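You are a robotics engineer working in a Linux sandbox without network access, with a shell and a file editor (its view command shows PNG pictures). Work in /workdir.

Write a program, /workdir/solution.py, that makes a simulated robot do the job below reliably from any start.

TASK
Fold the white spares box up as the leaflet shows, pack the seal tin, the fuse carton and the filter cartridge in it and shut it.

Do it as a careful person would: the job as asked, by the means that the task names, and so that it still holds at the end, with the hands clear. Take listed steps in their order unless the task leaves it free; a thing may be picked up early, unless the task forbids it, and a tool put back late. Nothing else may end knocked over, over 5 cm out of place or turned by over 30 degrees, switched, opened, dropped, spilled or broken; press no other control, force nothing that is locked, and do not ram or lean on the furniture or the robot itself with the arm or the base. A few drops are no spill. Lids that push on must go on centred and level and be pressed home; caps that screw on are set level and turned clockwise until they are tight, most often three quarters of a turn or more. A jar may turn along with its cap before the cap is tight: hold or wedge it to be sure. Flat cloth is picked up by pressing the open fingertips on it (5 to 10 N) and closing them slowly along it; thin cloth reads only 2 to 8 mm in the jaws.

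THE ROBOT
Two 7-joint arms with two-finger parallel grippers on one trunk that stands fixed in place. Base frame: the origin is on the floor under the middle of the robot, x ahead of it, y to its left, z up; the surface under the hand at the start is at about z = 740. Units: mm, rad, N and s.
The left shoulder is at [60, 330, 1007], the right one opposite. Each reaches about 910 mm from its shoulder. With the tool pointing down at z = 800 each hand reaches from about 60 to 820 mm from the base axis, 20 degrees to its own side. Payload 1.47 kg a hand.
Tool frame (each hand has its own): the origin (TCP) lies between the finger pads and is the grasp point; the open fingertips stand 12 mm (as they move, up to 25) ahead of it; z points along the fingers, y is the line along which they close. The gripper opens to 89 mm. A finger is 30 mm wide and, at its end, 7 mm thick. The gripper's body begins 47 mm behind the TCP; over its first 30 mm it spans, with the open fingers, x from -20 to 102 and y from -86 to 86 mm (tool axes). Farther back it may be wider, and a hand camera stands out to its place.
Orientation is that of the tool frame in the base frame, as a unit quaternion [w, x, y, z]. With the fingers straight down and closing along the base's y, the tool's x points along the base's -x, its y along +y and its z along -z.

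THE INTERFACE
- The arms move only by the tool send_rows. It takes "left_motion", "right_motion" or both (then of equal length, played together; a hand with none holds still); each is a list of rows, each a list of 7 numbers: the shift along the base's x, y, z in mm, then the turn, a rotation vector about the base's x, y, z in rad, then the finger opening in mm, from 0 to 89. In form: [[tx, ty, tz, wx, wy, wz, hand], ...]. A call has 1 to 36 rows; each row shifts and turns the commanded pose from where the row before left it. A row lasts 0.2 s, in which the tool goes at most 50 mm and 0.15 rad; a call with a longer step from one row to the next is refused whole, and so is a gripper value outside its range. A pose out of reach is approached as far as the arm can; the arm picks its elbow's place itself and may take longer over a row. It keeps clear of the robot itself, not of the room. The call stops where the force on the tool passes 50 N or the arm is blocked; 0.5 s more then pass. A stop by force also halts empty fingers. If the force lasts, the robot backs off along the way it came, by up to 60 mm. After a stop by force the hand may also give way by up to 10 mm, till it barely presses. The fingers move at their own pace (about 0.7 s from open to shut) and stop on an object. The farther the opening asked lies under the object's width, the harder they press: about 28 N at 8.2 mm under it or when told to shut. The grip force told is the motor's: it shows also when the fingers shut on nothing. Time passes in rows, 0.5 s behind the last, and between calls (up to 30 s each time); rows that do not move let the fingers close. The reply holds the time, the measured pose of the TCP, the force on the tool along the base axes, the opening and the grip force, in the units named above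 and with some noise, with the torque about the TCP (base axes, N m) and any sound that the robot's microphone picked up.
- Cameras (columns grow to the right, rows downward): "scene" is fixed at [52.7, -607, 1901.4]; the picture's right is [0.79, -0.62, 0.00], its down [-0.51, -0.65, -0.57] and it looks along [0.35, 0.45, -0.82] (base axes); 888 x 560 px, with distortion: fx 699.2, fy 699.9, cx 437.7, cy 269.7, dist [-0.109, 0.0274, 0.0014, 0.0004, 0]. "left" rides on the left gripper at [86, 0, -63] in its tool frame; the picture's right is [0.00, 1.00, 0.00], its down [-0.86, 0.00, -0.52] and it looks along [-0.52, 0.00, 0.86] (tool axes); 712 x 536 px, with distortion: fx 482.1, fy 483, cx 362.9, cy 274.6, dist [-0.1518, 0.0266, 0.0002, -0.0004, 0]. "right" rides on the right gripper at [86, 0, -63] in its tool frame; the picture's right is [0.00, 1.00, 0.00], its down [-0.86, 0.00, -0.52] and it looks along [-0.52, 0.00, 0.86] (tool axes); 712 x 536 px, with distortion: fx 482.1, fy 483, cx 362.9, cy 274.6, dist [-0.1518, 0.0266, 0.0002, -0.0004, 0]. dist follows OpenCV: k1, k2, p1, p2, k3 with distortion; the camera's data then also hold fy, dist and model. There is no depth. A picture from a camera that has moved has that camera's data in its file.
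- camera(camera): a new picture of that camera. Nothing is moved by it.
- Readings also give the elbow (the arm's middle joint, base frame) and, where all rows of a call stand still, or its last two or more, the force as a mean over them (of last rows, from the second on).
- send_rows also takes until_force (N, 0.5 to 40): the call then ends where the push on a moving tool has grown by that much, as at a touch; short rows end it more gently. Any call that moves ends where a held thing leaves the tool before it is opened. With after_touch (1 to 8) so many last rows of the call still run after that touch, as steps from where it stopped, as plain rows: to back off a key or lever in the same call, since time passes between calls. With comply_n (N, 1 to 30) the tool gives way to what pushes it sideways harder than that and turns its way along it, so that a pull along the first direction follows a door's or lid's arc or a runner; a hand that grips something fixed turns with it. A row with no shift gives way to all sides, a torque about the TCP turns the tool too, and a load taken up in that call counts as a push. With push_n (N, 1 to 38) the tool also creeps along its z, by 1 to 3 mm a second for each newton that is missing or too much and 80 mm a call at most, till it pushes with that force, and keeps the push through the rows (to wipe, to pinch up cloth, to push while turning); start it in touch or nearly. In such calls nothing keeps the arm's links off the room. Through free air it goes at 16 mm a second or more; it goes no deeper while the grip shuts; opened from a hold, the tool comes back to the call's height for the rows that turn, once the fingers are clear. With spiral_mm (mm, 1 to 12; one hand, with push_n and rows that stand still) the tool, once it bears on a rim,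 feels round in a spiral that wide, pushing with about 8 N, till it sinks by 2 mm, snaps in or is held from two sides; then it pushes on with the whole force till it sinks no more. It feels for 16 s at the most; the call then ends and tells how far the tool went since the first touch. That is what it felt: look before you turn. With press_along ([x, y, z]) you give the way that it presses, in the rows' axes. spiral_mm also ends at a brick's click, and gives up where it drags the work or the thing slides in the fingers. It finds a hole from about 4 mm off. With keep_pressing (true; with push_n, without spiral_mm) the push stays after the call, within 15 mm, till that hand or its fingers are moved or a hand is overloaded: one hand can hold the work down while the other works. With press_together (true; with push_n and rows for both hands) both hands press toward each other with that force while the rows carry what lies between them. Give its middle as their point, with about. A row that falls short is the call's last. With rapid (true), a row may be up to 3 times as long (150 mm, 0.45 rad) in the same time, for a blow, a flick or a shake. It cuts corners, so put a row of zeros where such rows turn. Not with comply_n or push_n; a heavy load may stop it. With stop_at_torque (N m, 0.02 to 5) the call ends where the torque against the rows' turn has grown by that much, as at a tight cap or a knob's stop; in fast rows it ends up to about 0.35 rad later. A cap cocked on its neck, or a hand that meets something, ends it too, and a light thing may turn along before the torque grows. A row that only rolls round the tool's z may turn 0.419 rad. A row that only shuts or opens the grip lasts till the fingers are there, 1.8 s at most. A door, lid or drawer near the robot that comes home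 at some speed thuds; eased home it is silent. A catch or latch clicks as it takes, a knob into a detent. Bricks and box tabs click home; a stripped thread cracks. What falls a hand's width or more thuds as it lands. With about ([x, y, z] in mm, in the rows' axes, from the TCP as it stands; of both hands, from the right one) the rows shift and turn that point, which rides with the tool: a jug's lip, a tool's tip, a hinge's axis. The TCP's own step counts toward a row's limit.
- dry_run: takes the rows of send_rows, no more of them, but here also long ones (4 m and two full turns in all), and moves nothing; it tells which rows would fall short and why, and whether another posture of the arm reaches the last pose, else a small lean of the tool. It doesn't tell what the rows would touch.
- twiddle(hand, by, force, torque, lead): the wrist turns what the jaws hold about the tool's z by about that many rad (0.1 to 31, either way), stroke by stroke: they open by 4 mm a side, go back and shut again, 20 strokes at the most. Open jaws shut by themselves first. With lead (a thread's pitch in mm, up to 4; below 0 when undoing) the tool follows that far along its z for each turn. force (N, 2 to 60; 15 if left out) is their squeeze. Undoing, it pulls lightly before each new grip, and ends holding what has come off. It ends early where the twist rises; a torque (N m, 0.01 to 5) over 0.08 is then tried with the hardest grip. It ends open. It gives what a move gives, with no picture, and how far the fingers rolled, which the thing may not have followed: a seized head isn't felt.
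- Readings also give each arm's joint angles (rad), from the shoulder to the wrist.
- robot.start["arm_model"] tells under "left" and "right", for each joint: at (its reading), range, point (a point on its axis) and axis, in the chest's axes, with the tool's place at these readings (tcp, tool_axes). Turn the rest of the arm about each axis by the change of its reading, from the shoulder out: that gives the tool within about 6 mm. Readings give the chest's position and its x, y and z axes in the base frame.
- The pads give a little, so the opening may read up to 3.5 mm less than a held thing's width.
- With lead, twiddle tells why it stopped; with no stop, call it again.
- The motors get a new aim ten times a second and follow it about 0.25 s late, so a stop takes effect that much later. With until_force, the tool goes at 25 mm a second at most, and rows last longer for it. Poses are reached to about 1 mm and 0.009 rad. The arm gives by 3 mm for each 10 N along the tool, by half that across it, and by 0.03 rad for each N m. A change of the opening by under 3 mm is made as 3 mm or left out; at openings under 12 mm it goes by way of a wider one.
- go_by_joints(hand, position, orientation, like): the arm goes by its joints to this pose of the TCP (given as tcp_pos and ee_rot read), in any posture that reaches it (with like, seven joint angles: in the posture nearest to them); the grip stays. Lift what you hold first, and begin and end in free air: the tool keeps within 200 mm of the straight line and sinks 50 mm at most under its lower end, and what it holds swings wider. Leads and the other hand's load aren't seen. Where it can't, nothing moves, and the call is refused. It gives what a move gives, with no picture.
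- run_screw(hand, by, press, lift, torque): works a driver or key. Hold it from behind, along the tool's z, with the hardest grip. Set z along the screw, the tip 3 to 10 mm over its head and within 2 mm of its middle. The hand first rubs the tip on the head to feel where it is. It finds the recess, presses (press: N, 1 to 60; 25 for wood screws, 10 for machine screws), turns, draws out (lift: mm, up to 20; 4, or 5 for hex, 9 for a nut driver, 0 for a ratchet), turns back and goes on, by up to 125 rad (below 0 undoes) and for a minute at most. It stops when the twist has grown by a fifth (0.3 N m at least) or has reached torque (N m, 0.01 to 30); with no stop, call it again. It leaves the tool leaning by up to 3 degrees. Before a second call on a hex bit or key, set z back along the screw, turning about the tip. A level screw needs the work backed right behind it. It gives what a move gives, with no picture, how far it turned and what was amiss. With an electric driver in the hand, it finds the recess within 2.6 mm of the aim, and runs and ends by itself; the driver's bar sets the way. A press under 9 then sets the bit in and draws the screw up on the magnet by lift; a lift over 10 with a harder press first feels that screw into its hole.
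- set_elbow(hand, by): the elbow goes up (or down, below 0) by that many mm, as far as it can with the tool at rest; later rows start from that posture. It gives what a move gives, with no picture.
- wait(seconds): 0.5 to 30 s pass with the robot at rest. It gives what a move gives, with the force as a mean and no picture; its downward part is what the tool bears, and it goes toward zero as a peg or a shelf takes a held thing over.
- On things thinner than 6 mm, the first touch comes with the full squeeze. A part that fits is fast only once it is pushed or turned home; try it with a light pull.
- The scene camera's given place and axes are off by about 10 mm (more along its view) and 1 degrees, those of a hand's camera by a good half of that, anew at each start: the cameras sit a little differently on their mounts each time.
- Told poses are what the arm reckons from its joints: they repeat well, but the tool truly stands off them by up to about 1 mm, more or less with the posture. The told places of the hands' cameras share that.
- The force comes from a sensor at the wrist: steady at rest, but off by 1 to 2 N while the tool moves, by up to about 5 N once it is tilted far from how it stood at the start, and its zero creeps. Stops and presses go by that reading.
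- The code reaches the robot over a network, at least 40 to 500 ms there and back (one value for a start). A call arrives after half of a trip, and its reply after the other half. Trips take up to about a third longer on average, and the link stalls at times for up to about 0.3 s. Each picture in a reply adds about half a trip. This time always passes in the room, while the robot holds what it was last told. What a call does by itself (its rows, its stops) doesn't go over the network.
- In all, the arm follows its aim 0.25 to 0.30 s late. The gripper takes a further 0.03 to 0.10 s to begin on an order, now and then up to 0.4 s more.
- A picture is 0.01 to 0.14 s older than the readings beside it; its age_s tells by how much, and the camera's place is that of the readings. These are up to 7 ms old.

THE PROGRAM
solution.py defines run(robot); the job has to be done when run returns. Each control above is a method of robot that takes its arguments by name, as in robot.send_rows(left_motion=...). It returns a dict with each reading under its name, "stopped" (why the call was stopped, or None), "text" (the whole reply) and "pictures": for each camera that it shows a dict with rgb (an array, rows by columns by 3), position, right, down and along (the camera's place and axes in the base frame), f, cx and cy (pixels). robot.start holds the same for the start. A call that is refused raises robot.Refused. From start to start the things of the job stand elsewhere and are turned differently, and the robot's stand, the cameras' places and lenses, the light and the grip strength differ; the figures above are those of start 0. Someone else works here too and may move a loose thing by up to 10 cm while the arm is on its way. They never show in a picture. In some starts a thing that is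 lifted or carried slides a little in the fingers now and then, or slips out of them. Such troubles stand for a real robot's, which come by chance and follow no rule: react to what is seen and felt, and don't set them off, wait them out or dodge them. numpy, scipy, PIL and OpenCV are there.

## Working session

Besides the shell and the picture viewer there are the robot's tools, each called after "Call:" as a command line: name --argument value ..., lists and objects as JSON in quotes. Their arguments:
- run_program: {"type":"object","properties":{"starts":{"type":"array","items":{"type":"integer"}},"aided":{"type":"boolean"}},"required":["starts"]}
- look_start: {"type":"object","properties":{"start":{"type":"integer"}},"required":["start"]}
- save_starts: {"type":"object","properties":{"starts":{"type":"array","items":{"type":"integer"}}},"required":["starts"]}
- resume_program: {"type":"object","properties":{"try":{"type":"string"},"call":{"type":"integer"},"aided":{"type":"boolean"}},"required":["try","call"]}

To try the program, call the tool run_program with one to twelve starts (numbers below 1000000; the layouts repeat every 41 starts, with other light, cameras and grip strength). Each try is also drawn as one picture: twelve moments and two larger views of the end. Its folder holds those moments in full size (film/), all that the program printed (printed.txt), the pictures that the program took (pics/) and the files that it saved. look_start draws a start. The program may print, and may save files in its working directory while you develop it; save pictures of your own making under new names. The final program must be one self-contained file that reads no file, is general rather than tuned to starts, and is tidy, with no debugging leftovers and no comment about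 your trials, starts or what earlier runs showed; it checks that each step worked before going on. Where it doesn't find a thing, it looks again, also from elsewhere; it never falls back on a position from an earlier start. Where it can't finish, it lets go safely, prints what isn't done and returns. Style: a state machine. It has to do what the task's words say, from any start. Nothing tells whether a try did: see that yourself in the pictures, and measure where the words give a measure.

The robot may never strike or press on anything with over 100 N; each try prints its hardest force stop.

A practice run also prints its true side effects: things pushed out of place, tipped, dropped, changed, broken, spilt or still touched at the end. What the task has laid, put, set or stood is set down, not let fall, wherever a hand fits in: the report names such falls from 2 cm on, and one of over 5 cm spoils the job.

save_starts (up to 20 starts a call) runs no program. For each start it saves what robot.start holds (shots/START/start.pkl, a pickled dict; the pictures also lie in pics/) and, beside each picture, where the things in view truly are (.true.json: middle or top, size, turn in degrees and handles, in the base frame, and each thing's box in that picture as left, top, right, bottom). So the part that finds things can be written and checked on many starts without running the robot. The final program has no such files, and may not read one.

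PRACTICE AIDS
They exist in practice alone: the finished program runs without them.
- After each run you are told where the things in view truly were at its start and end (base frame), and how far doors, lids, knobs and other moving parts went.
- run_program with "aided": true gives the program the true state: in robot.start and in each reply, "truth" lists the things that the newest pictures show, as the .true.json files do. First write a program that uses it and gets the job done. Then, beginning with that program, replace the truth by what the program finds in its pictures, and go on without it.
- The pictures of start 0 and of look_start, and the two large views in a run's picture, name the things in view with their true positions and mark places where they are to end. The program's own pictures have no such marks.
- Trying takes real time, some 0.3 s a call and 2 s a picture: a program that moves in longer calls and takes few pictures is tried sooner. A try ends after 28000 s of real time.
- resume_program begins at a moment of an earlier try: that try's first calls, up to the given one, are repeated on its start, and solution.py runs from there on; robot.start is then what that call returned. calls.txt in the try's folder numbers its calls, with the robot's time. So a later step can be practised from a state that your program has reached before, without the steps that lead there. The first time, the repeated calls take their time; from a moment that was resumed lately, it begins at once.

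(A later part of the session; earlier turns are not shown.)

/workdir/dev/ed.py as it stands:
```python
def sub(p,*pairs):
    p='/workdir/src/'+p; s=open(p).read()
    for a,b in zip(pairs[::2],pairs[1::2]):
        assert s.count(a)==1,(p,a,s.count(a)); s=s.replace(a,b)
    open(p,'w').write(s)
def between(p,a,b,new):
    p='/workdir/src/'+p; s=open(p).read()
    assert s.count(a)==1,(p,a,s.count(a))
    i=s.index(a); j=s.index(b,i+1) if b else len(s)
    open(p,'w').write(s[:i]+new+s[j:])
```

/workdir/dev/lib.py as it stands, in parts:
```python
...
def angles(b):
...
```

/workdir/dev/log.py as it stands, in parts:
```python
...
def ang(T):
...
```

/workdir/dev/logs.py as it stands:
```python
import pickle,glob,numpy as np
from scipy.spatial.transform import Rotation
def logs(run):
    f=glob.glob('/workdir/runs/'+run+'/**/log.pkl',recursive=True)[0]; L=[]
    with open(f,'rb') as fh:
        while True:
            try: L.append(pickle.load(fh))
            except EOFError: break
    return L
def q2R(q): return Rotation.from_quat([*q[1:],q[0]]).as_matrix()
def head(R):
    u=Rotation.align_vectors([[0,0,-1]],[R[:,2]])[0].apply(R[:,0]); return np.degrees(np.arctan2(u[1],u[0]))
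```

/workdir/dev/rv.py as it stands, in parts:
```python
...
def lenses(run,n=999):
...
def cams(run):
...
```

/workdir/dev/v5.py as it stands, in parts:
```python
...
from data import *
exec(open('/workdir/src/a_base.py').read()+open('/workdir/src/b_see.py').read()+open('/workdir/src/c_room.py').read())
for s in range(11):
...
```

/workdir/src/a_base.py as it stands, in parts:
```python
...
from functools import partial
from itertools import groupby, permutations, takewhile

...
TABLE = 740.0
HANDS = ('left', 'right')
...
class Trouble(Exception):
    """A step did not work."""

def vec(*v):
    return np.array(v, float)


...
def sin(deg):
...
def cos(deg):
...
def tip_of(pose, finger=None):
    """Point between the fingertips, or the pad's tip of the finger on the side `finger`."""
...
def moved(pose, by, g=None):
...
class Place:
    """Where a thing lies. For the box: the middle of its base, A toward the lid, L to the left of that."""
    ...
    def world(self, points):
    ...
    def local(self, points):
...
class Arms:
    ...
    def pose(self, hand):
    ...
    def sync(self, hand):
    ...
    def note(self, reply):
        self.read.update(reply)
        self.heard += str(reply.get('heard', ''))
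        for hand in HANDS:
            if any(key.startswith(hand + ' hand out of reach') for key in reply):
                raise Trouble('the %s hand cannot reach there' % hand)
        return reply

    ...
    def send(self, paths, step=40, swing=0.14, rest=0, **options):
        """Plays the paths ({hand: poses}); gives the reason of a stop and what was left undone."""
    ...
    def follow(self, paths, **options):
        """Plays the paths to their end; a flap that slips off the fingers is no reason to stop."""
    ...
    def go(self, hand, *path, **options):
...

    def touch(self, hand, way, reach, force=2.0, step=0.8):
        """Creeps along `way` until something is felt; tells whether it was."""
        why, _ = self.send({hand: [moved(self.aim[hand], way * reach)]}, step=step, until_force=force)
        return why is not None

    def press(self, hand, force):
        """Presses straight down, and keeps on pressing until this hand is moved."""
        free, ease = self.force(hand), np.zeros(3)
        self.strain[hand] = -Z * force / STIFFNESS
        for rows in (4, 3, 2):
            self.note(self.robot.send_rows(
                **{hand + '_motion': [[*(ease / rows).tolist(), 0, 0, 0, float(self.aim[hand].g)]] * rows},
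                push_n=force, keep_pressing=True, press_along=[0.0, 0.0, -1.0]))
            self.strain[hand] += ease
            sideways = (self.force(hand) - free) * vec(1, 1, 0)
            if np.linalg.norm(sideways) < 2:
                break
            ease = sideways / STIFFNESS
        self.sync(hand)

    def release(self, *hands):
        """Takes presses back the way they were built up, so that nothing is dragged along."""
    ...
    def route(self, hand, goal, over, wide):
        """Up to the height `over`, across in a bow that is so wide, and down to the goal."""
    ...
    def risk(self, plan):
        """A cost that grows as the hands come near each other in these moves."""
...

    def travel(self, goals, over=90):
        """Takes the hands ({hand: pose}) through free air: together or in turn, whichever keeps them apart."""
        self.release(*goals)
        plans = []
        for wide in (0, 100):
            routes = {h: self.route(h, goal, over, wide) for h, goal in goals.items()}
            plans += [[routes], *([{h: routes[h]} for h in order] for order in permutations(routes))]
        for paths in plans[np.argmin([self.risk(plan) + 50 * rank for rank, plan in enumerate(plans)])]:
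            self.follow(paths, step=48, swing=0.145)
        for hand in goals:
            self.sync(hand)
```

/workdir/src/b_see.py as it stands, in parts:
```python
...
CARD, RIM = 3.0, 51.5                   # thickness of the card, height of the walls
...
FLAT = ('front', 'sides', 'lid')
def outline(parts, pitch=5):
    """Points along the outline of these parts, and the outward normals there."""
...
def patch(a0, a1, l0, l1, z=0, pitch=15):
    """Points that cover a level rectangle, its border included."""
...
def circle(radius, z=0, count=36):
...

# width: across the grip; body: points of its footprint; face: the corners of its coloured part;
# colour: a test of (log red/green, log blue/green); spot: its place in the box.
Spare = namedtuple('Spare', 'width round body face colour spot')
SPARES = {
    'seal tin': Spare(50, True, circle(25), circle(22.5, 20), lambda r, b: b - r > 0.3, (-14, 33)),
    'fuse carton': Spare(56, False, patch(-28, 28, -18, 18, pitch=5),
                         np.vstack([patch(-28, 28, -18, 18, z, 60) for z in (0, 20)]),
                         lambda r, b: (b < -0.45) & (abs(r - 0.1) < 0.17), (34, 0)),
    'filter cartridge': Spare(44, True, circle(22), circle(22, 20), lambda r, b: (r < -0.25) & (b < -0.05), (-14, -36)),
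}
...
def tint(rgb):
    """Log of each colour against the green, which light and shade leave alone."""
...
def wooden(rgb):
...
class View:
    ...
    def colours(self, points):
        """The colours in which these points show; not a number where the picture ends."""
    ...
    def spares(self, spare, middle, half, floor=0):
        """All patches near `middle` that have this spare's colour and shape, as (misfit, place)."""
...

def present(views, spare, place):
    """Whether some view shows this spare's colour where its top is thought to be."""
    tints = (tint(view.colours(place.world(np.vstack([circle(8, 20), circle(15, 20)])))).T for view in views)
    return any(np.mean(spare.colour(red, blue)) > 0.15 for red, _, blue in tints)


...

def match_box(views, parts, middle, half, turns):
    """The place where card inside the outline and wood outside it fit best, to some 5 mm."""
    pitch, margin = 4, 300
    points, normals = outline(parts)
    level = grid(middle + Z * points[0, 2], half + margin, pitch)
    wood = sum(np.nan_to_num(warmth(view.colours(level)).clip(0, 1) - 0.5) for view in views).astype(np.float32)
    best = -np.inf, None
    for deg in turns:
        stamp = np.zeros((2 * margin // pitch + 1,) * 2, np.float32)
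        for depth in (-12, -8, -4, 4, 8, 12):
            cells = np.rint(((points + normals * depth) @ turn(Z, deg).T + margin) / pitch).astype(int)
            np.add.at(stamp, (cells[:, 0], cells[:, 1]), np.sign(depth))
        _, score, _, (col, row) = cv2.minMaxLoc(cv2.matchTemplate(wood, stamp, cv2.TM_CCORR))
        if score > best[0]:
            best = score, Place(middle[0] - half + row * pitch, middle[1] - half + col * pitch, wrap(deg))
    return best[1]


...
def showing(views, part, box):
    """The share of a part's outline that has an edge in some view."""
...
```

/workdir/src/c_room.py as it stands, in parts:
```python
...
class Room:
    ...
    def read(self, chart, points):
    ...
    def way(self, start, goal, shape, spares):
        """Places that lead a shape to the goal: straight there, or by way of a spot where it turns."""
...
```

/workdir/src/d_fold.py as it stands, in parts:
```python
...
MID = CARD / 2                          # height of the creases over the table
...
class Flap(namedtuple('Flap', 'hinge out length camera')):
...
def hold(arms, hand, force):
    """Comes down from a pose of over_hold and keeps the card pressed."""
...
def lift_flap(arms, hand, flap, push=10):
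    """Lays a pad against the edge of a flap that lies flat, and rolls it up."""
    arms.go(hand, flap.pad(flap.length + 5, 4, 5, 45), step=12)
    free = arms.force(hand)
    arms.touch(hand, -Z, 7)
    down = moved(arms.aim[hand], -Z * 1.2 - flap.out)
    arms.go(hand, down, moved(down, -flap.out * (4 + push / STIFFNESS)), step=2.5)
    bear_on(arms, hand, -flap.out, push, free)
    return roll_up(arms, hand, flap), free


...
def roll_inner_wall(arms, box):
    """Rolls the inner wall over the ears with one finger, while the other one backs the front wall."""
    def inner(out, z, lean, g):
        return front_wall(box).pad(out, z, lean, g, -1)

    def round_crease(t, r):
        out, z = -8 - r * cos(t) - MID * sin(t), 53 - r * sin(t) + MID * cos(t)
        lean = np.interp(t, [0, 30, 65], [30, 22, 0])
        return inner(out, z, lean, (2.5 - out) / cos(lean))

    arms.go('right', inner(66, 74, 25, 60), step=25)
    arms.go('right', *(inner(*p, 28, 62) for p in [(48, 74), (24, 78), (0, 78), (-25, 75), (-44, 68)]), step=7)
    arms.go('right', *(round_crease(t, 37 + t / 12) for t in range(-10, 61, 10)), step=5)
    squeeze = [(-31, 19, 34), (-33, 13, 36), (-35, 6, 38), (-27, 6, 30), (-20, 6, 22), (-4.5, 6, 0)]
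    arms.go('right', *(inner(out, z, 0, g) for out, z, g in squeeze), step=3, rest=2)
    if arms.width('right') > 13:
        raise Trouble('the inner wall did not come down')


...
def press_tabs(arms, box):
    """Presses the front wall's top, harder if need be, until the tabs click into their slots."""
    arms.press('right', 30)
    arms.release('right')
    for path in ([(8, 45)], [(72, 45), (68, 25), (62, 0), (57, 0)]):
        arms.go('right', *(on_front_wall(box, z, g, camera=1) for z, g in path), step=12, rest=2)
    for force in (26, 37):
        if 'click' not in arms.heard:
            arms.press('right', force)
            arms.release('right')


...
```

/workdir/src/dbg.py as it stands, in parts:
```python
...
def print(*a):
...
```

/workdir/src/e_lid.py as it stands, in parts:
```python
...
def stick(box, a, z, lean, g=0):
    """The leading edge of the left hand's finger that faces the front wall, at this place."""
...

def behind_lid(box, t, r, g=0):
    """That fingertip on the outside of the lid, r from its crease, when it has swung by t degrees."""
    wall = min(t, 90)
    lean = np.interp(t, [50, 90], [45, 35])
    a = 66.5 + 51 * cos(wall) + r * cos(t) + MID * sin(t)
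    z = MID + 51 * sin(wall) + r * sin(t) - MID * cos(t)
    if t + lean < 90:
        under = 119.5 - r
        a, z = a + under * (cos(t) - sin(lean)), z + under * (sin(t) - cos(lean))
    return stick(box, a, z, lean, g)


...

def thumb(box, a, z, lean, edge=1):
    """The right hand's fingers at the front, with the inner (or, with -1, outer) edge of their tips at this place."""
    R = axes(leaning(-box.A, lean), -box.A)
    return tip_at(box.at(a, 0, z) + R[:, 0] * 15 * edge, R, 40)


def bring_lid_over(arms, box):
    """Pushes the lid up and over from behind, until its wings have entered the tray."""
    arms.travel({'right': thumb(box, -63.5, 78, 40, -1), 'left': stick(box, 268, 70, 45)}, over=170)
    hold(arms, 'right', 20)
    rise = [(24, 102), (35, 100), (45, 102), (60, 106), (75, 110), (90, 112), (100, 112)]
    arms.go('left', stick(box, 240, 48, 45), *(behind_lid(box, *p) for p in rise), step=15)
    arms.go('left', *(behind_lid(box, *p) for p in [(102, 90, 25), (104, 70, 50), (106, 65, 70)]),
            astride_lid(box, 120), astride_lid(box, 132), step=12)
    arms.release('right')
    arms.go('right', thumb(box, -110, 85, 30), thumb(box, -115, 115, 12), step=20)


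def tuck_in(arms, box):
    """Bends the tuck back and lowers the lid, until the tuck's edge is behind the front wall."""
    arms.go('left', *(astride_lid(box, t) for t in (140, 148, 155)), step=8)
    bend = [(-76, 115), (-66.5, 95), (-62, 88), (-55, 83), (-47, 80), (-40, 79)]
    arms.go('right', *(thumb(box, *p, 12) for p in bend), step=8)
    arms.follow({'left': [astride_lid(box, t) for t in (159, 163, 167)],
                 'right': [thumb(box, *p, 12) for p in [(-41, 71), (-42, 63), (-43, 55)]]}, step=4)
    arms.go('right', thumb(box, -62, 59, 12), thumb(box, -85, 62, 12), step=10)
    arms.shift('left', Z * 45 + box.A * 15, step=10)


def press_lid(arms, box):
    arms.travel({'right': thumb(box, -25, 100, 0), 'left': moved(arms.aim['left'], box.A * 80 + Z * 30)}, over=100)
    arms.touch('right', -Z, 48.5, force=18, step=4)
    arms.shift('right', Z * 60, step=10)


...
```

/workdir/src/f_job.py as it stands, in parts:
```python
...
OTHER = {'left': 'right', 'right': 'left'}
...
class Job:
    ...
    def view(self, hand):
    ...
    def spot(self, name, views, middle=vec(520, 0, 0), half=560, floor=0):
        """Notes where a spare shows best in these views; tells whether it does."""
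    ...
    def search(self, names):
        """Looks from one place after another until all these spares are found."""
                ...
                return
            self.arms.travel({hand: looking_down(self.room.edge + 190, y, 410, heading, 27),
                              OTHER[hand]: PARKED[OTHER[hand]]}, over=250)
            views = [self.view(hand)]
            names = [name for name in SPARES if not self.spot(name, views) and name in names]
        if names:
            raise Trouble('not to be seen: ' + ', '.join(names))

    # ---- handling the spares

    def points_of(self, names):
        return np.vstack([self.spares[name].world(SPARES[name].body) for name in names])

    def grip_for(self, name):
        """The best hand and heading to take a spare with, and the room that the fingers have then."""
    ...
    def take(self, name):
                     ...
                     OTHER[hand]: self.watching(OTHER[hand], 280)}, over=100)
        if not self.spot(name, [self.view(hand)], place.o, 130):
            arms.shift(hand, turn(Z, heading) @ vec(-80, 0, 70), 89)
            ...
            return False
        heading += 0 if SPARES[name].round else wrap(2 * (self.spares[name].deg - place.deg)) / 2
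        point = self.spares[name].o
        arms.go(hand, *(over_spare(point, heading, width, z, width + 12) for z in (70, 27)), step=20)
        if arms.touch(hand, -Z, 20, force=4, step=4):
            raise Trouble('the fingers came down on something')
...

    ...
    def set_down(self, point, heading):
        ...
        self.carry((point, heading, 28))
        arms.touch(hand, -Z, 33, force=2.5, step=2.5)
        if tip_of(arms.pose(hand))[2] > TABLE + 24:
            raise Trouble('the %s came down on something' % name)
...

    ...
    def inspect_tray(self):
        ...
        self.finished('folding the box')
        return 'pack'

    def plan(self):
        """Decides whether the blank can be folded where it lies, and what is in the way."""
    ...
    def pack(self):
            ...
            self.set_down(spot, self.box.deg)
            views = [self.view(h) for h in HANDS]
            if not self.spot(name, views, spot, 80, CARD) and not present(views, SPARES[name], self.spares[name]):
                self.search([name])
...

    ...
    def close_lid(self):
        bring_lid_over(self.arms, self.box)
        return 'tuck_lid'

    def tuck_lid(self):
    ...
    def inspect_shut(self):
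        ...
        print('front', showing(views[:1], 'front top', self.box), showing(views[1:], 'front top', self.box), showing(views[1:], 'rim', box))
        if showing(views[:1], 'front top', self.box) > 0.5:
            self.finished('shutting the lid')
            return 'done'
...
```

```bash
cd /workdir && cat > dev/log0.py <<'E'
import sys; sys.path.insert(0,'/workdir/dev')
from logs import *
from log import ang,wrap
run,a,b=sys.argv[1],int(sys.argv[2]),int(sys.argv[3])
T={}; prev=[]
for i,(n,name,kw,r) in enumerate(logs(run)):
    for t in r.get('truth',[]): T[t['name']]=t
    now=[x for x in ang(T) if not x.startswith(('tin','cart'))]
    if a<=n<=b and 'white spares box' in T and 'left_width' in r:
        bb=T['white spares box']; R=Rotation.from_euler('z',bb['yaw']+90,degrees=True).as_matrix(); o=np.array([*bb['centre'][:2],740]); s=str(n)
        for h in('left','right'):
          if h+'_motion' in kw:
            w=r[h+'_width']; M=q2R(r[h+'_ee_rot']); tip=r[h+'_tcp_pos']+M[:,2]*np.interp(w,[0,10,30,50,70,89],[24.6,25,24.9,22.8,19,12.1])
            s+=' |%s %s z%s f=%s w%.1f n%d'%(h[0],((tip-o)@R).round(),(M[:,2]@R).round(2),(np.array(r[h+'_wrist_force'])@R).round(0),w,len(kw[h+'_motion']))
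        print(s,' '.join(w for w in now if w not in prev))
    prev=now
E
for r in 041 042 043 044; do echo == $r; head -3 runs/${r}_start0/calls.txt | tail -1; python dev/log0.py ${r}_start0 1 60 | cut -c1-190 | head -32; done
```

```text
== 041
3 12.3 s send_rows
1 |l [263.  -0.   7.] z[-0.18 -0.   -0.98] f=[-1. -0.  0.] w44.5 n7 LBE=79 LLW=91 LS=91 LF=19 RBE=82 RLW=91 RS=91 @451,19,90
2 |l [217.  -1.  34.] z[-0.36 -0.   -0.93] f=[ 3. -0.  0.] w29.6 n12 LF=111
4 |l [244.   1.  16.] z[-0.18 -0.   -0.98] f=[-1. -0.  0.] w44.9 n5 LF=57
6 |l [244.  -1.  16.] z[-0.18 -0.01 -0.98] f=[-0.  0.  4.] w2.7 n3 LF=80
8 |r [131.   5.  12.] z[ 0.5  -0.   -0.86] f=[ 0. -0.  0.] w55.4 n2 
9 |r [136.   0.  32.] z[ 0.51 -0.01 -0.86] f=[ 0. -0.  0.] w55.4 n2 
10 |r [-62.   0.  70.] z[-0.   -0.01 -1.  ] f=[ 0. -0.  1.] w30.8 n14 FW=90 WT=87
11 |r [-62.  -0.  31.] z[-0.  0. -1.] f=[ 0. -0.  1.] w30.8 n4 
12 |r [-64.   0.  30.] z[-0.    0.01 -1.  ] f=[-2. -0.  1.] w9.8 n4 WT=88 @451,20,90
13 |l [218.  -0. 103.] z[-0.05 -0.   -1.  ] f=[ 1.  0. -0.] w2.7 n6 BW=17 LBE=80 LS=89 lid=15 LF=54 RS=90 @451,21,90 TILT1
14 |l [150.  -0. 167.] z[ 0.09 -0.   -1.  ] f=[-1.  0. -4.] w2.7 n6 BW=24 LBE=81 lid=44 LF=24 RBE=83 @451,23,90 TILT4
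15 |l [117.  -1. 182.] z[ 0.13 -0.   -0.99] f=[-0.  0. -3.] w2.7 n3 BW=42 LBE=85 lid=37 LF=16 RBE=86 WT=86 @450,22,90 TILT3
16 |l [208.   0. 117.] z[-0.03 -0.01 -1.  ] f=[-2. -0. -1.] w2.7 n8 BW=20 LBE=80 lid=20 LF=48 RBE=82 @451,22,90 TILT1
17 |l [219.  -0. 105.] z[-0.05 -0.   -1.  ] f=[-1.  0.  0.] w49.9 n3 BW=14 lid=19 WT=85 @451,20,90
18 |l [221.  -0. 166.] z[-0.05 -0.01 -1.  ] f=[-1.  0.  0.] w49.9 n3 @451,21,90
== 042
3 12.3 s send_rows
1 |l [263.   0.   7.] z[-0.17 -0.   -0.98] f=[-1. -0.  0.] w44.9 n7 LBE=79 LLW=91 LS=91 LF=19 RBE=82 RLW=91 RS=91 @451,19,90
2 |l [219.  -1.  36.] z[-0.33 -0.   -0.94] f=[ 2. -1. -0.] w37.8 n11 LF=99
3 |l [248.   0.  76.] z[-0.26 -0.   -0.97] f=[-1. -0.  0.] w44.5 n5 LF=50
4 |r [132.   4.  13.] z[ 0.5   0.   -0.87] f=[0. 0. 0.] w55.4 n2 @450,18,90
5 |r [137.  -1.  33.] z[ 0.51 -0.01 -0.86] f=[0. 0. 0.] w55.4 n2 
6 |l [215.  73.  61.] z[-0.7   0.   -0.71] f=[-1. -1.  0.] w30.4 n14 |r [-60. -56.  70.] z[-0.01  0.   -1.  ] f=[ 0. -0.  1.] w33.5 n14 FW=90 WT=87
7 |l [175.  75.  23.] z[-0.71  0.   -0.71] f=[-1. -1.  1.] w30.4 n5 |r [-61. -56.  31.] z[-0. -0. -1.] f=[ 0. -0.  1.] w33.5 n5 
8 |l [174.  76.  23.] z[-0.71  0.   -0.71] f=[0. 0. 1.] w2.7 n3 |r [-63. -55.  31.] z[ 0.01  0.   -1.  ] f=[-1. -1.  1.] w9.8 n3 LLW=90 @451,20,90
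9 |l [ 98.  76. 108.] z[ 0.34  0.   -0.94] f=[ 3.  3. -0.] w2.7 n14 BW=56 LBE=87 LS=89 lid=8 LF=49 RBE=87 RS=89 WT=85 @451,19,90 TILT1
10 |l [152.  77.  71.] z[-0.3  -0.   -0.95] f=[ 0.  1. -0.] w2.7 n8 BW=27 LBE=83 RBE=83 WT=84 @452,20,90
11 |l [152.  74.  69.] z[-0.31 -0.01 -0.95] f=[-1. -0.  0.] w30.0 n2 BW=21 LBE=80 lid=5 RBE=82 @450,20,90
12 |l [171.  75. 127.] z[-0.31 -0.01 -0.95] f=[-1. -0.  0.] w30.0 n4 @451,20,90
13 |r [-63. -55.  31.] z[ 0.01 -0.   -1.  ] f=[ 0. -1.  1.] w31.6 n2 BW=20
14 |r [-64. -54.  71.] z[ 0.01 -0.   -1.  ] f=[ 0. -0.  1.] w31.6 n2 
15 |l [271.   1.  66.] z[-0.71  0.   -0.7 ] f=[-1. -1.  1.] w0.0 n18 |r [-59.   0.  81.] z[ 0.58 -0.   -0.82] f=[ 0. -0.  0.] w0.0 n18 
16 |r [-59.  -0.  69.] z[ 0.58 -0.   -0.82] f=[ 0. -0.  1.] w0.0 n2 
17 |r [-57.  -1.  55.] z[ 0.58 -0.   -0.81] f=[-2.  5. 16.] w0.0 n4 
18 |r [-57.  -1.  55.] z[ 0.59 -0.   -0.81] f=[-0.  2. 21.] w0.0 n3 
19 |r [-58.  -1.  55.] z[ 0.59 -0.01 -0.81] f=[-0. -1. 21.] w0.0 n2 
21 |l [216.   0.  52.] z[-0.7  -0.   -0.71] f=[ 1. -2.  2.] w0.0 n6 lid=9 LF=54
22 |l [ 74.   1. 149.] z[-0.57 -0.   -0.82] f=[ 0. -1.  0.] w0.0 n14 BW=60 IW=94 LBE=87 lid=41 LF=49 WT=85 TILT2
23 |l [48.  0. 77.] z[-0.58 -0.   -0.82] f=[2. 1. 4.] w70.6 n12 BW=90 LBE=90 lid=47 LF=23 RBE=90
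25 |r [-57.   2.  64.] z[ 0.58  0.   -0.82] f=[-0.  0. -0.] w0.0 n2 FW=89 LF=15 WT=86 @452,18,90
26 |r [-117.    1.   75.] z[ 0.58 -0.   -0.82] f=[ 0. -0.  0.] w0.0 n2 lid=48 LF=34
27 |l [42.  1. 59.] z[-0.58 -0.   -0.82] f=[-0. -1.  2.] w69.8 n4 lid=64 @452,17,90
28 |r [-138.   -0.   71.] z[ 0.  0. -1.] f=[ 1. -0.  1.] w40.6 n14 lid=63
31 |r [-102.    2.   70.] z[ 0.  0. -1.] f=[ 1. -1.  1.] w40.6 n3 
32 |r [-96.   2.  69.] z[-0.  0. -1.] f=[-2.  0.  0.] w40.6 n2 BW=87 LBE=89 lid=65 LF=41 RBE=89 RLW=90
33 |r [-93.   2.  65.] z[-0.  0. -1.] f=[-4. -1. -0.] w40.6 n2 BW=84 lid=68 LF=47
34 |r [-89.   2.  60.] z[-0.  0. -1.] f=[-4. -1. -0.] w40.6 n2 lid=67 LF=56
35 |r [-83.   3.  56.] z[-0.  0. -1.] f=[-5. -2. -2.] w40.6 n2 lid=66 LF=71 @453,18,90
36 |r [-78.   3.  55.] z[-0.01  0.01 -1.  ] f=[-5. -1. -2.] w40.6 n2 BW=83 FW=90 lid=65 LF=78
== 043
3 12.3 s send_rows
1 |r [-63. -55.  32.] z[ 0. -0. -1.] f=[ 1. -1.  1.] w31.6 n2 BW=20 FW=90 LBE=80 LLW=90 LS=89 lid=5 LF=49 RBE=82 RLW=91 RS=89 WT=84 @451,20,90
2 |r [-64. -54.  71.] z[ 0. -0. -1.] f=[ 0. -0.  1.] w31.6 n2 
3 |l [273.  -0.  65.] z[-0.7   0.   -0.71] f=[-1. -1.  0.] w0.0 n18 |r [-52.   1.  87.] z[ 0.64  0.   -0.76] f=[-0. -0.  0.] w40.6 n18 
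4 |r [-51.   0.  75.] z[ 0.64  0.   -0.76] f=[ 0. -0.  1.] w40.6 n2 
5 |r [-52.   0.  63.] z[ 0.65 -0.   -0.76] f=[ 0.  1. 14.] w41.0 n4 @454,21,90
6 |l [215.   3.  53.] z[-0.71 -0.   -0.7 ] f=[ 1. -1.  2.] w0.0 n6 lid=10 LF=54
7 |l [ 71.   3. 109.] z[-0.57 -0.   -0.82] f=[-0. -1.  1.] w0.0 n14 BW=46 LBE=86 lid=69 LF=50 RBE=86
8 |l [58.  1. 87.] z[-0.57 -0.01 -0.82] f=[6. 0. 8.] w73.3 n8 BW=57 LBE=95 lid=64 RBE=95 RLW=90 WT=85 @454,20,90
9 |r [ 1.  2. 72.] z[ 0.64 -0.01 -0.77] f=[-0. -0.  0.] w39.8 n2 BW=44 FW=89 LBE=86 lid=59 RBE=86 @453,-34,91
10 |r [54. -2. 84.] z[ 0.65  0.   -0.76] f=[ 0. -0.  0.] w39.8 n1 BW=37 LBE=85 lid=43 RBE=85 @452,-84,90
11 |r [-25.   1. 112.] z[ 0.21 -0.   -0.98] f=[ 0. -0.  0.] w39.8 n7 LF=49 @452,-85,90
12 |l [161.   4.  58.] z[-0.57 -0.01 -0.82] f=[-1. -1.  0.] w69.0 n6 BW=34 LBE=84 RBE=84 @452,-103,89
15 |r [41.  2. 92.] z[ 0.21  0.01 -0.98] f=[ 0. -0.  1.] w39.8 n8 
16 |r [46.  2. 85.] z[ 0.21  0.01 -0.98] f=[ 0. -1.  1.] w39.8 n2 
17 |r [53.  2. 80.] z[ 0.21  0.01 -0.98] f=[ 0. -1.  1.] w39.8 n2 
18 |r [61.  2. 77.] z[ 0.21  0.01 -0.98] f=[ 0. -0.  1.] w39.8 n2 
19 |r [68.  3. 76.] z[ 0.21  0.01 -0.98] f=[ 0. -0.  1.] w39.8 n1 
21 |l [162.   4.  53.] z[-0.57 -0.01 -0.82] f=[-1. -1.  1.] w69.0 n3 |r [68.  2. 68.] z[ 0.21  0.01 -0.98] f=[ 0. -1.  1.] w39.8 n3 BW=33 lid=43
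22 |l [162.   4.  49.] z[-0.57 -0.01 -0.82] f=[-1. -1.  1.] w69.0 n3 |r [66.  3. 60.] z[ 0.21  0.01 -0.98] f=[ 0. -0.  1.] w39.8 n3 
23 |l [164.   4.  44.] z[-0.57 -0.01 -0.82] f=[-0. -1.  2.] w69.0 n3 |r [68.  2. 52.] z[ 0.21  0.01 -0.98] f=[ 0. -0.  0.] w39.8 n3 BW=30 LBE=83 lid=46 RBE=83 @452,-106,89
24 |r [26.  2. 59.] z[ 0.21  0.01 -0.98] f=[ 0. -0.  0.] w39.8 n5 
26 |l [180.   5.  89.] z[-0.57 -0.01 -0.82] f=[-1. -1.  0.] w69.0 n5 BW=31 lid=40
27 
29 |l [260.   6. 119.] z[-0.57 -0.01 -0.82] f=[-1. -1.  1.] w69.0 n6 |r [ 87.   3. 100.] z[-0.  0. -1.] f=[ 1. -0.  1.] w39.8 n6 BW=25 LBE=82 lid=32 RBE=82
30 |r [87.  2. 48.] z[ 0.  0. -1.] f=[ 0. -0.  1.] w39.8 n13 
31 |r [ 86.   3. 108.] z[ 0.  0. -1.] f=[ 0. -0.  1.] w39.8 n6 
32 
== 044
3 12.3 s send_rows
1 |r [-63. -55.  32.] z[ 0. -0. -1.] f=[ 0. -1.  1.] w31.6 n2 FW=90 IW=95 LFE=90 LLW=90 LS=89 lid=5 LF=49 RBE=82 RFE=90 RS=89 WT=84 @451,20,90
2 |r [-64. -55.  71.] z[ 0. -0. -1.] f=[ 0. -0.  1.] w31.6 n2 
3 |l [273.  -0.  65.] z[-0.7   0.   -0.71] f=[-1. -1.  0.] w0.0 n18 |r [-52.   1.  86.] z[ 0.64  0.   -0.76] f=[ 0. -0.  0.] w40.6 n18 RLW=91
4 |r [-52.  -0.  76.] z[ 0.64  0.   -0.76] f=[ 0. -0.  1.] w40.6 n1 
5 |r [-50.  -1.  64.] z[ 0.65  0.   -0.76] f=[-1.  6. 21.] w41.7 n4 
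6 |r [-50.  -0.  64.] z[ 0.65 -0.   -0.76] f=[ 0. -0. 18.] w41.0 n3 IW=94 WT=85
7 |l [216.  -0.  52.] z[-0.71 -0.   -0.7 ] f=[ 1. -2.  2.] w0.0 n6 lid=9 LF=53 WT=86
8 |l [ 54.   1. 160.] z[-0.58 -0.   -0.82] f=[-0. -0.  0.] w0.0 n16 lid=38 LF=49 @452,20,90 TILT1
9 |l [85.  1. 92.] z[-0.58 -0.   -0.82] f=[-0. -1.  1.] w69.8 n8 BW=77 IW=93 LBE=89 lid=37 RBE=89
10 |l [55.  1. 83.] z[-0.58  0.   -0.82] f=[ 0. -0.  1.] w69.8 n4 BW=90 LBE=90 lid=40 RBE=90
11 |r [-52.   1.  72.] z[ 0.65 -0.   -0.76] f=[ 0. -1.  1.] w39.8 n2 FW=89 lid=39
12 |r [-49.  -4.  84.] z[ 0.65 -0.01 -0.76] f=[ 0. -0.  0.] w39.8 n2 @452,19,90
13 |r [-127.    1.  112.] z[ 0.2   0.   -0.98] f=[ 1. -0.  0.] w39.8 n7 lid=38 @452,18,90
14 |l [44.  1. 61.] z[-0.58  0.   -0.82] f=[ 0. -1.  2.] w70.6 n6 lid=61 @452,16,90
17 |r [-79.   1.  92.] z[ 0.21  0.   -0.98] f=[ 0. -1.  2.] w39.8 n8 lid=64 LF=58 @452,18,90
18 |r [-78.   2.  85.] z[ 0.21  0.01 -0.98] f=[-1. -0.  2.] w39.8 n2 BW=89 lid=67 LF=67 RLW=90 @452,22,90
19 |r [-71.   1.  80.] z[ 0.2   0.01 -0.98] f=[-2.  0.  2.] w39.8 n2 BW=88 LBE=89 lid=68 LF=84 RBE=89 @452,21,90
20 |r [-64.   1.  77.] z[ 0.21  0.   -0.98] f=[-3. -1.  2.] w39.8 n2 BW=87 lid=69 LF=101
21 |r [-57.   1.  76.] z[ 0.2   0.   -0.98] f=[-4. -0.  2.] w39.8 n1 BW=86 LF=116
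23 |l [40. -1. 57.] z[-0.57 -0.   -0.82] f=[ 3. -0.  3.] w71.0 n3 |r [-57.   1.  69.] z[ 0.2   0.   -0.98] f=[-3. -0.  2.] w39.8 n3 lid=72 LF=118
24 |l [40. -1. 53.] z[-0.57 -0.   -0.82] f=[ 3. -0.  4.] w71.0 n3 |r [-58.   1.  60.] z[ 0.2   0.   -0.98] f=[-3. -1.  1.] w39.8 n3 lid=76
25 |l [40. -1. 50.] z[-0.58 -0.   -0.82] f=[3. 0. 6.] w71.4 n3 |r [-58.   1.  55.] z[ 0.21  0.   -0.98] f=[-3.  2.  8.] w40.6 n3 FW=90 lid=78
26 |r [-88.   0.  56.] z[ 0.21  0.   -0.98] f=[ 0. -0.  0.] w39.8 n5 BW=87 FW=89 lid=79 LF=94 @451,20,90
27 |r [-100.    0.   59.] z[ 0.21  0.   -0.98] f=[ 0. -0.  1.] w39.8 n2 BW=86
29 |l [55. -2. 92.] z[-0.58  0.   -0.82] f=[-1. -1.  0.] w69.8 n5 @451,19,90
30 
32 |l [136.  -1. 122.] z[-0.58  0.   -0.82] f=[-1. -1.  1.] w69.8 n6 |r [-38.   0. 100.] z[-0. -0. -1.] f=[ 1. -0.  1.] w39.8 n6 
33 |r [-40.   0.  49.] z[ 0. -0. -1.] f=[0. 0. 4.] w39.8 n13 BW=88 FW=90 LS=90 lid=95 LF=84 RBE=90 RS=90 @451,20,90
34 |r [-40.   0. 108.] z[ 0. -0. -1.] f=[ 0. -0.  1.] w39.8 n6 
35 
```

```bash
cd /workdir && cat > tmp/e.py <<'E'
exec(open('/workdir/dev/ed.py').read())
between('a_base.py','    def touch(self','    def press(self','''    def lower(self, hand, depth, sure, force, step):
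        """Creeps down until something is felt, and gives the depth reached. Above `sure` it tries again, harder."""
        top, goal = self.pose(hand).p[2], moved(self.aim[hand], -Z * depth)
        for limit in (force, 2 * force):
            if top - self.pose(hand).p[2] < sure:
                self.send({hand: [goal]}, step=step, until_force=limit)
        return top - self.pose(hand).p[2]

''')
between('a_base.py','    def travel(self',None,'''    def travel(self, goals, over=90):
        """Takes the hands ({hand: pose}) through free air: together or in turn, whichever keeps them apart."""
        self.release(*goals)
        turns = [[list(goals)], *([[hand] for hand in order] for order in permutations(goals) if len(goals) > 1)]
        ways = list(product(turns, (0, 100)))
        while True:
            plans = [[{h: self.route(h, goals[h], over, wide) for h in hands} for hands in order] for order, wide in ways]
            best = np.argmin([self.risk(plan) + 50 * rank for rank, plan in enumerate(plans)])
            try:
                for paths in plans[best]:
                    self.follow(paths, step=48, swing=0.145)
                return
            except OutOfReach:
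                del ways[best]
                if len(ways) < len(turns):
                    raise
            finally:
                for hand in goals:
                    self.sync(hand)
''')
sub('a_base.py','permutations, takewhile','permutations, product, takewhile',
"raise Trouble('the %s hand cannot","raise OutOfReach('the %s hand cannot",
'''def vec(*v):''','''class OutOfReach(Trouble):
    """A hand fell short of its way."""


def vec(*v):''')
sub('d_fold.py',"    arms.touch(hand, -Z, 7)\n","    arms.lower(hand, 7, tip_of(arms.pose(hand), flap.out)[2] - TABLE - 2, force=2, step=0.8)\n",
"round_crease(t, 37 + t / 12)","round_crease(t, 36 + t / 20)",
"[(-31, 19, 34), (-33, 13, 36), (-35, 6, 38), (-27, 6, 30), (-20, 6, 22), (-4.5, 6, 0)]","[(-26, 18, 29), (-20, 15, 23), (-16, 13, 19), (-4.5, 12, 0)]",
'''    arms.press('right', 30)
    arms.release('right')
    for path in ([(8, 45)]''','''    arms.press('right', 34)
    arms.release('right')
    for path in ([(15, 45)]''')
sub('e_lid.py',"    arms.touch('right', -Z, 48.5, force=18, step=4)\n","    arms.lower('right', 51, 40, force=18, step=4)\n")
between('e_lid.py','def behind_lid','def thumb','''def behind_lid(box, wall, t, r, lean, g=0):
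    """That fingertip on the outside of the lid, r from its crease, with back wall and lid raised to these angles."""
    a = 66.5 + 51 * cos(wall) + r * cos(t) + MID * sin(t)
    z = MID + 51 * sin(wall) + r * sin(t) - MID * cos(t)
    if t + lean < 90:
        under = 119.5 - r
        a, z = a + under * (cos(t) - sin(lean)), z + under * (sin(t) - cos(lean))
    return stick(box, a, z, lean, g)


def astride_lid(box, t):
    """One finger on the lid, the other one backing the back wall."""
    return behind_lid(box, 90, t, np.interp(t, [147, 155], [56, 62.3]) / sin(max(t, 147) - 90), 35, 70)


''')
between('e_lid.py','def bring_lid_over','def tuck_in','''def bring_lid_over(arms, box):
    """Pushes the lid up, gets under the back wall and stands it up, then tips the lid until its wings have entered."""
    arms.travel({'right': thumb(box, -63.5, 78, 40, -1), 'left': stick(box, 268, 70, 45)}, over=190)
    hold(arms, 'right', 20)
    rise = [(20, 24, 102), (25, 35, 100), (30, 45, 102), (38, 60, 104), (46, 75, 105), (53, 88, 106)]
    arms.go('left', stick(box, 240, 48, 45), *(behind_lid(box, *p, 45) for p in rise), step=15)
    arms.go('left', *(stick(box, a, z, 48) for a, z in [(120, 115), (126, 60), (124, 16)]), step=15)
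    arms.go('left', *(stick(box, 68 + 40 * cos(t), 40 * sin(t), 48) for t in (24, 35, 50, 65, 80, 91)), step=7)
    tip = [(95, 2, 42, 0), (110, 14, 38, 15), (120, 32, 35, 40), (132, 55, 35, 70)]
    arms.go('left', *(behind_lid(box, 90, *p) for p in tip), step=8)
    arms.release('right')
    arms.go('right', thumb(box, -110, 85, 30), thumb(box, -115, 115, 12), step=20)


''')
between('b_see.py','def present(','def match_box','''def coloured(views, spare, points):
    """The largest share of these points that a view shows in this spare's colour."""
    return max(np.mean(spare.colour(*tint(view.colours(points))[:, ::2].T)) for view in views)


def shifted(view, parts, box):
    """Whether the table shows, from above and clear of the side walls, where these parts are thought to lie."""
    points, normals = outline(parts)
    inside = points - normals * 7
    rays = box.local(view.camera()[0]) - inside
    a, l, _ = abs(inside + rays * RIM / rays[:, 2:]).T
    clear = (rays[:, 2] > np.linalg.norm(rays, axis=1) * cos(55)) & ((a > 135) | (l < 65))
    return np.sum(wooden(view.colours(box.world(inside))) & clear) > 7


''')
between('f_job.py','        if not self.spot(name, [self.view(hand)], place.o, 130):','        heading += 0','''        if not self.revisit(name, [self.view(hand)], 130) or np.linalg.norm(self.spares[name].o - place.o) > 12:
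            return False
''')
between('f_job.py','            views = [self.view(h) for h in HANDS]\n            if not self.spot(name, views, spot',"        return 'pack'\n\n    def inspect_lid",'''            self.revisit(name, [self.view(hand)], 80, CARD)
''')
sub('f_job.py','''    # ---- handling''','''    def revisit(self, name, views, half, floor=0):
        """Checks a spare's place, and searches if it is gone. Under glare only some of its colour shows."""
        spare, place = SPARES[name], self.spares[name]
        if self.spot(name, views, place.o, half, floor):
            return True
        views.append(self.view(OTHER[views[0].lens is self.lenses['left'] and 'left' or 'right']))
        if self.spot(name, views, place.o, half, floor) or coloured(views, spare, place.world(spare.top)) > 0.1:
            return True
        self.search([name])
        return False

    # ---- handling''','''        if arms.touch(hand, -Z, 20, force=4, step=4):''','''        if arms.lower(hand, 20, 17, force=3, step=4) < 15:''',
'''        arms.touch(hand, -Z, 33, force=2.5, step=2.5)
        if tip_of(arms.pose(hand))[2] > TABLE + 24:''','''        if arms.lower(hand, 33, 21, force=2.5, step=2.5) < 11:''')
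between('f_job.py','    def revisit(','    # ---- handling','''    def revisit(self, name, hand, floor=0):
        """Checks a spare's place, and searches if it is gone. Under glare only a little of its colour shows."""
        place, views = self.spares[name], []
        for camera in (hand, OTHER[hand]):
            views.append(self.view(camera))
            if self.spot(name, views[-1:], place.o, 130, floor):
                return True
        if coloured(views, SPARES[name], place.world(SPARES[name].body) + Z * 20) > 0.08:
            return True
        self.search([name])
        return False

''')
sub('f_job.py',"self.revisit(name, [self.view(hand)], 130)","self.revisit(name, hand)","self.revisit(name, [self.view(hand)], 80, CARD)","self.revisit(name, hand, CARD)",
'''        if showing(views[:1], 'front top', self.box) > 0.5:
''','''        if any(coloured(views, spare, self.box.world(patch(-55, 60, -72, 72, 23, 4))) > 0.02 for spare in SPARES.values()):
            return 'close_lid'
        if showing(views[:1], 'front top', self.box) > 0.5:
''',"        bring_lid_over(self.arms, self.box)\n","        bring_lid_over(self.arms, self.box)\n        self.todo = []\n")
sub('b_see.py',"Spare(50, True, circle(25),","Spare(50, True, disc(25),","Spare(44, True, circle(22),","Spare(44, True, disc(22),",
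'''# width: across''','''def disc(radius):
    return np.vstack([circle(radius), circle(radius * 0.7, count=24), circle(radius * 0.4, count=12)])


# width: across''')
E
python tmp/e.py; cat > tmp/t.py <<'E'
exec(open('/workdir/dev/rv.py').read())
for run,n,name,p in (('050_start1',231,'fuse carton',(627,-131.5,78)),('051_start4',196,'fuse carton',(346,-94,86)),('051_start4',200,'fuse carton',(346,-94,86)),('049_start0',202,'seal tin',(435,189,0)),('049_start0',223,'fuse carton',(490,161,97))):
    print(run,n,coloured(views(run,n),SPARES[name],Place(*p).world(SPARES[name].body)+Z*20).round(2))
import glob,os
for d in sorted(glob.glob('runs/049_*')+glob.glob('runs/05[01]_*')):
    run=os.path.basename(d); out=[]
    for n,cam,st,box in cams(run):
        if 'confirm' in st:
            v=views(run,n)[0]; parts=FLAT if st[0]=='drag' else ('front','lid') if st[0] in('raise_sides','fold_ears','raise_front') else ('lid',)
            b=Place(*box); out.append('%s%d%s'%(st[0][:2]+st[0][-1],shifted(v,parts,b),''.join(str(int(shifted(v,parts,Place(box[0]+dx,box[1]+dy,box[2])))) for dx,dy in((20,0),(-20,0),(0,20),(0,-20)))))
    print(run,' '.join(out))
E
python tmp/t.py
```

```text
050_start1 231 0.16
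051_start4 196 0.5
051_start4 200 0.1
049_start0 202 0.31
049_start0 223 0.37
049_start0 ras00000 ras00000 ras00000 ras00000 ras00000 ras00000 fos00000 fos00000 fos00000 fos00000 rat00000 rat00110 rot00100 rot00100 pak01111 pak01111 pak01111 tuy01111
049_start8 drg00000 drg00000 drg00000 drg00000 ras00000 ras00000 ras00000 ras00000 ras00000 ras00000 ras00000 ras00000 fos00000 fos00000 fos00010 fos00000 fos00000 fos00000 rat00000 rat00000 rot00000 pak01111 pak01111 pak01111 tuy01111
050_start0 ras00000 ras00000 ras00000 ras00000 fos00000 fos00000 fos00000 fos00000 rat00000 rat00100 rot00100 rot00000 rot00000
050_start1 drg00000 drg00000 ras00000 ras00000 ras00000 ras00000 fos00000 fos00000 fos00000 fos00000 rat00000 rat00000 rot00100 rot00100 rot00100 pak01011
050_start2 drg00000 drg00000 drg00000 drg00000 ras00000 ras00000 ras00000 ras00000 fos00000 fos00000 fos00000 fos00000 rat00000 rat00100 rot00000 rot00000
050_start4 drg00000 drg00000 drg00000 drg00000 ras00000 ras00000 ras00000 ras00000 fos00000 fos00000 fos00010 fos00000 fos00000 fos00000
051_start0 ras00000 ras00000 ras00000 ras00000 fos00000 fos00000 fos00000 fos00000 fos00000 fos00000 fos00000 fos00000
051_start1 drg00000 drg00000 ras00000 ras00000 ras00000 ras00000 fos00000 fos00000 fos00000 fos00000 rat00000 rat00000 rot00100 rot00100 rot00100 rot00100
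051_start2 drg00000 drg00000 drg00000 drg00000 ras00000 ras00000 ras00000 ras00000 fos00000 fos00000 fos00000 fos00000 rat00000 rat00100 rot00000 pak01111 pak01111 pak01111 tuy01111
051_start4 drg00000 drg00000 drg00000 drg00000 ras00000 ras00000 ras00000 ras00000 fos00000 fos00000 fos00000 fos00000 rat00000 rat00000 rot00100 pak01011
```

```bash
cd /workdir && wc -l src/*.py && cat dev/mk.sh && cat dev/sum.sh && dev/mk.sh && python -c "import ast;ast.parse(open('solution.py').read())" && wc solution.py
```

```text
  320 src/a_base.py
  251 src/b_see.py
  125 src/c_room.py
  210 src/d_fold.py
   50 src/dbg.py
  154 src/e_lid.py
  448 src/f_job.py
 1558 total
#!/bin/bash
# dev/mk.sh [clean | extra files]
cd /workdir
if [ "$1" = clean ]; then cat src/[a-f]_*.py > solution.py; else cat src/[a-f]_*.py src/dbg.py "$@" > solution.py; fi
python -m py_compile solution.py
#!/bin/bash
# dev/sum.sh RUNNUMBER [maxlines]
for d in /workdir/runs/$1_*; do echo "== $(basename $d)"; grep -v '^plan' $d/dbg.txt | cut -c1-${3:-170} | head -${2:-40}; done
 1558  9053 72404 solution.py
```

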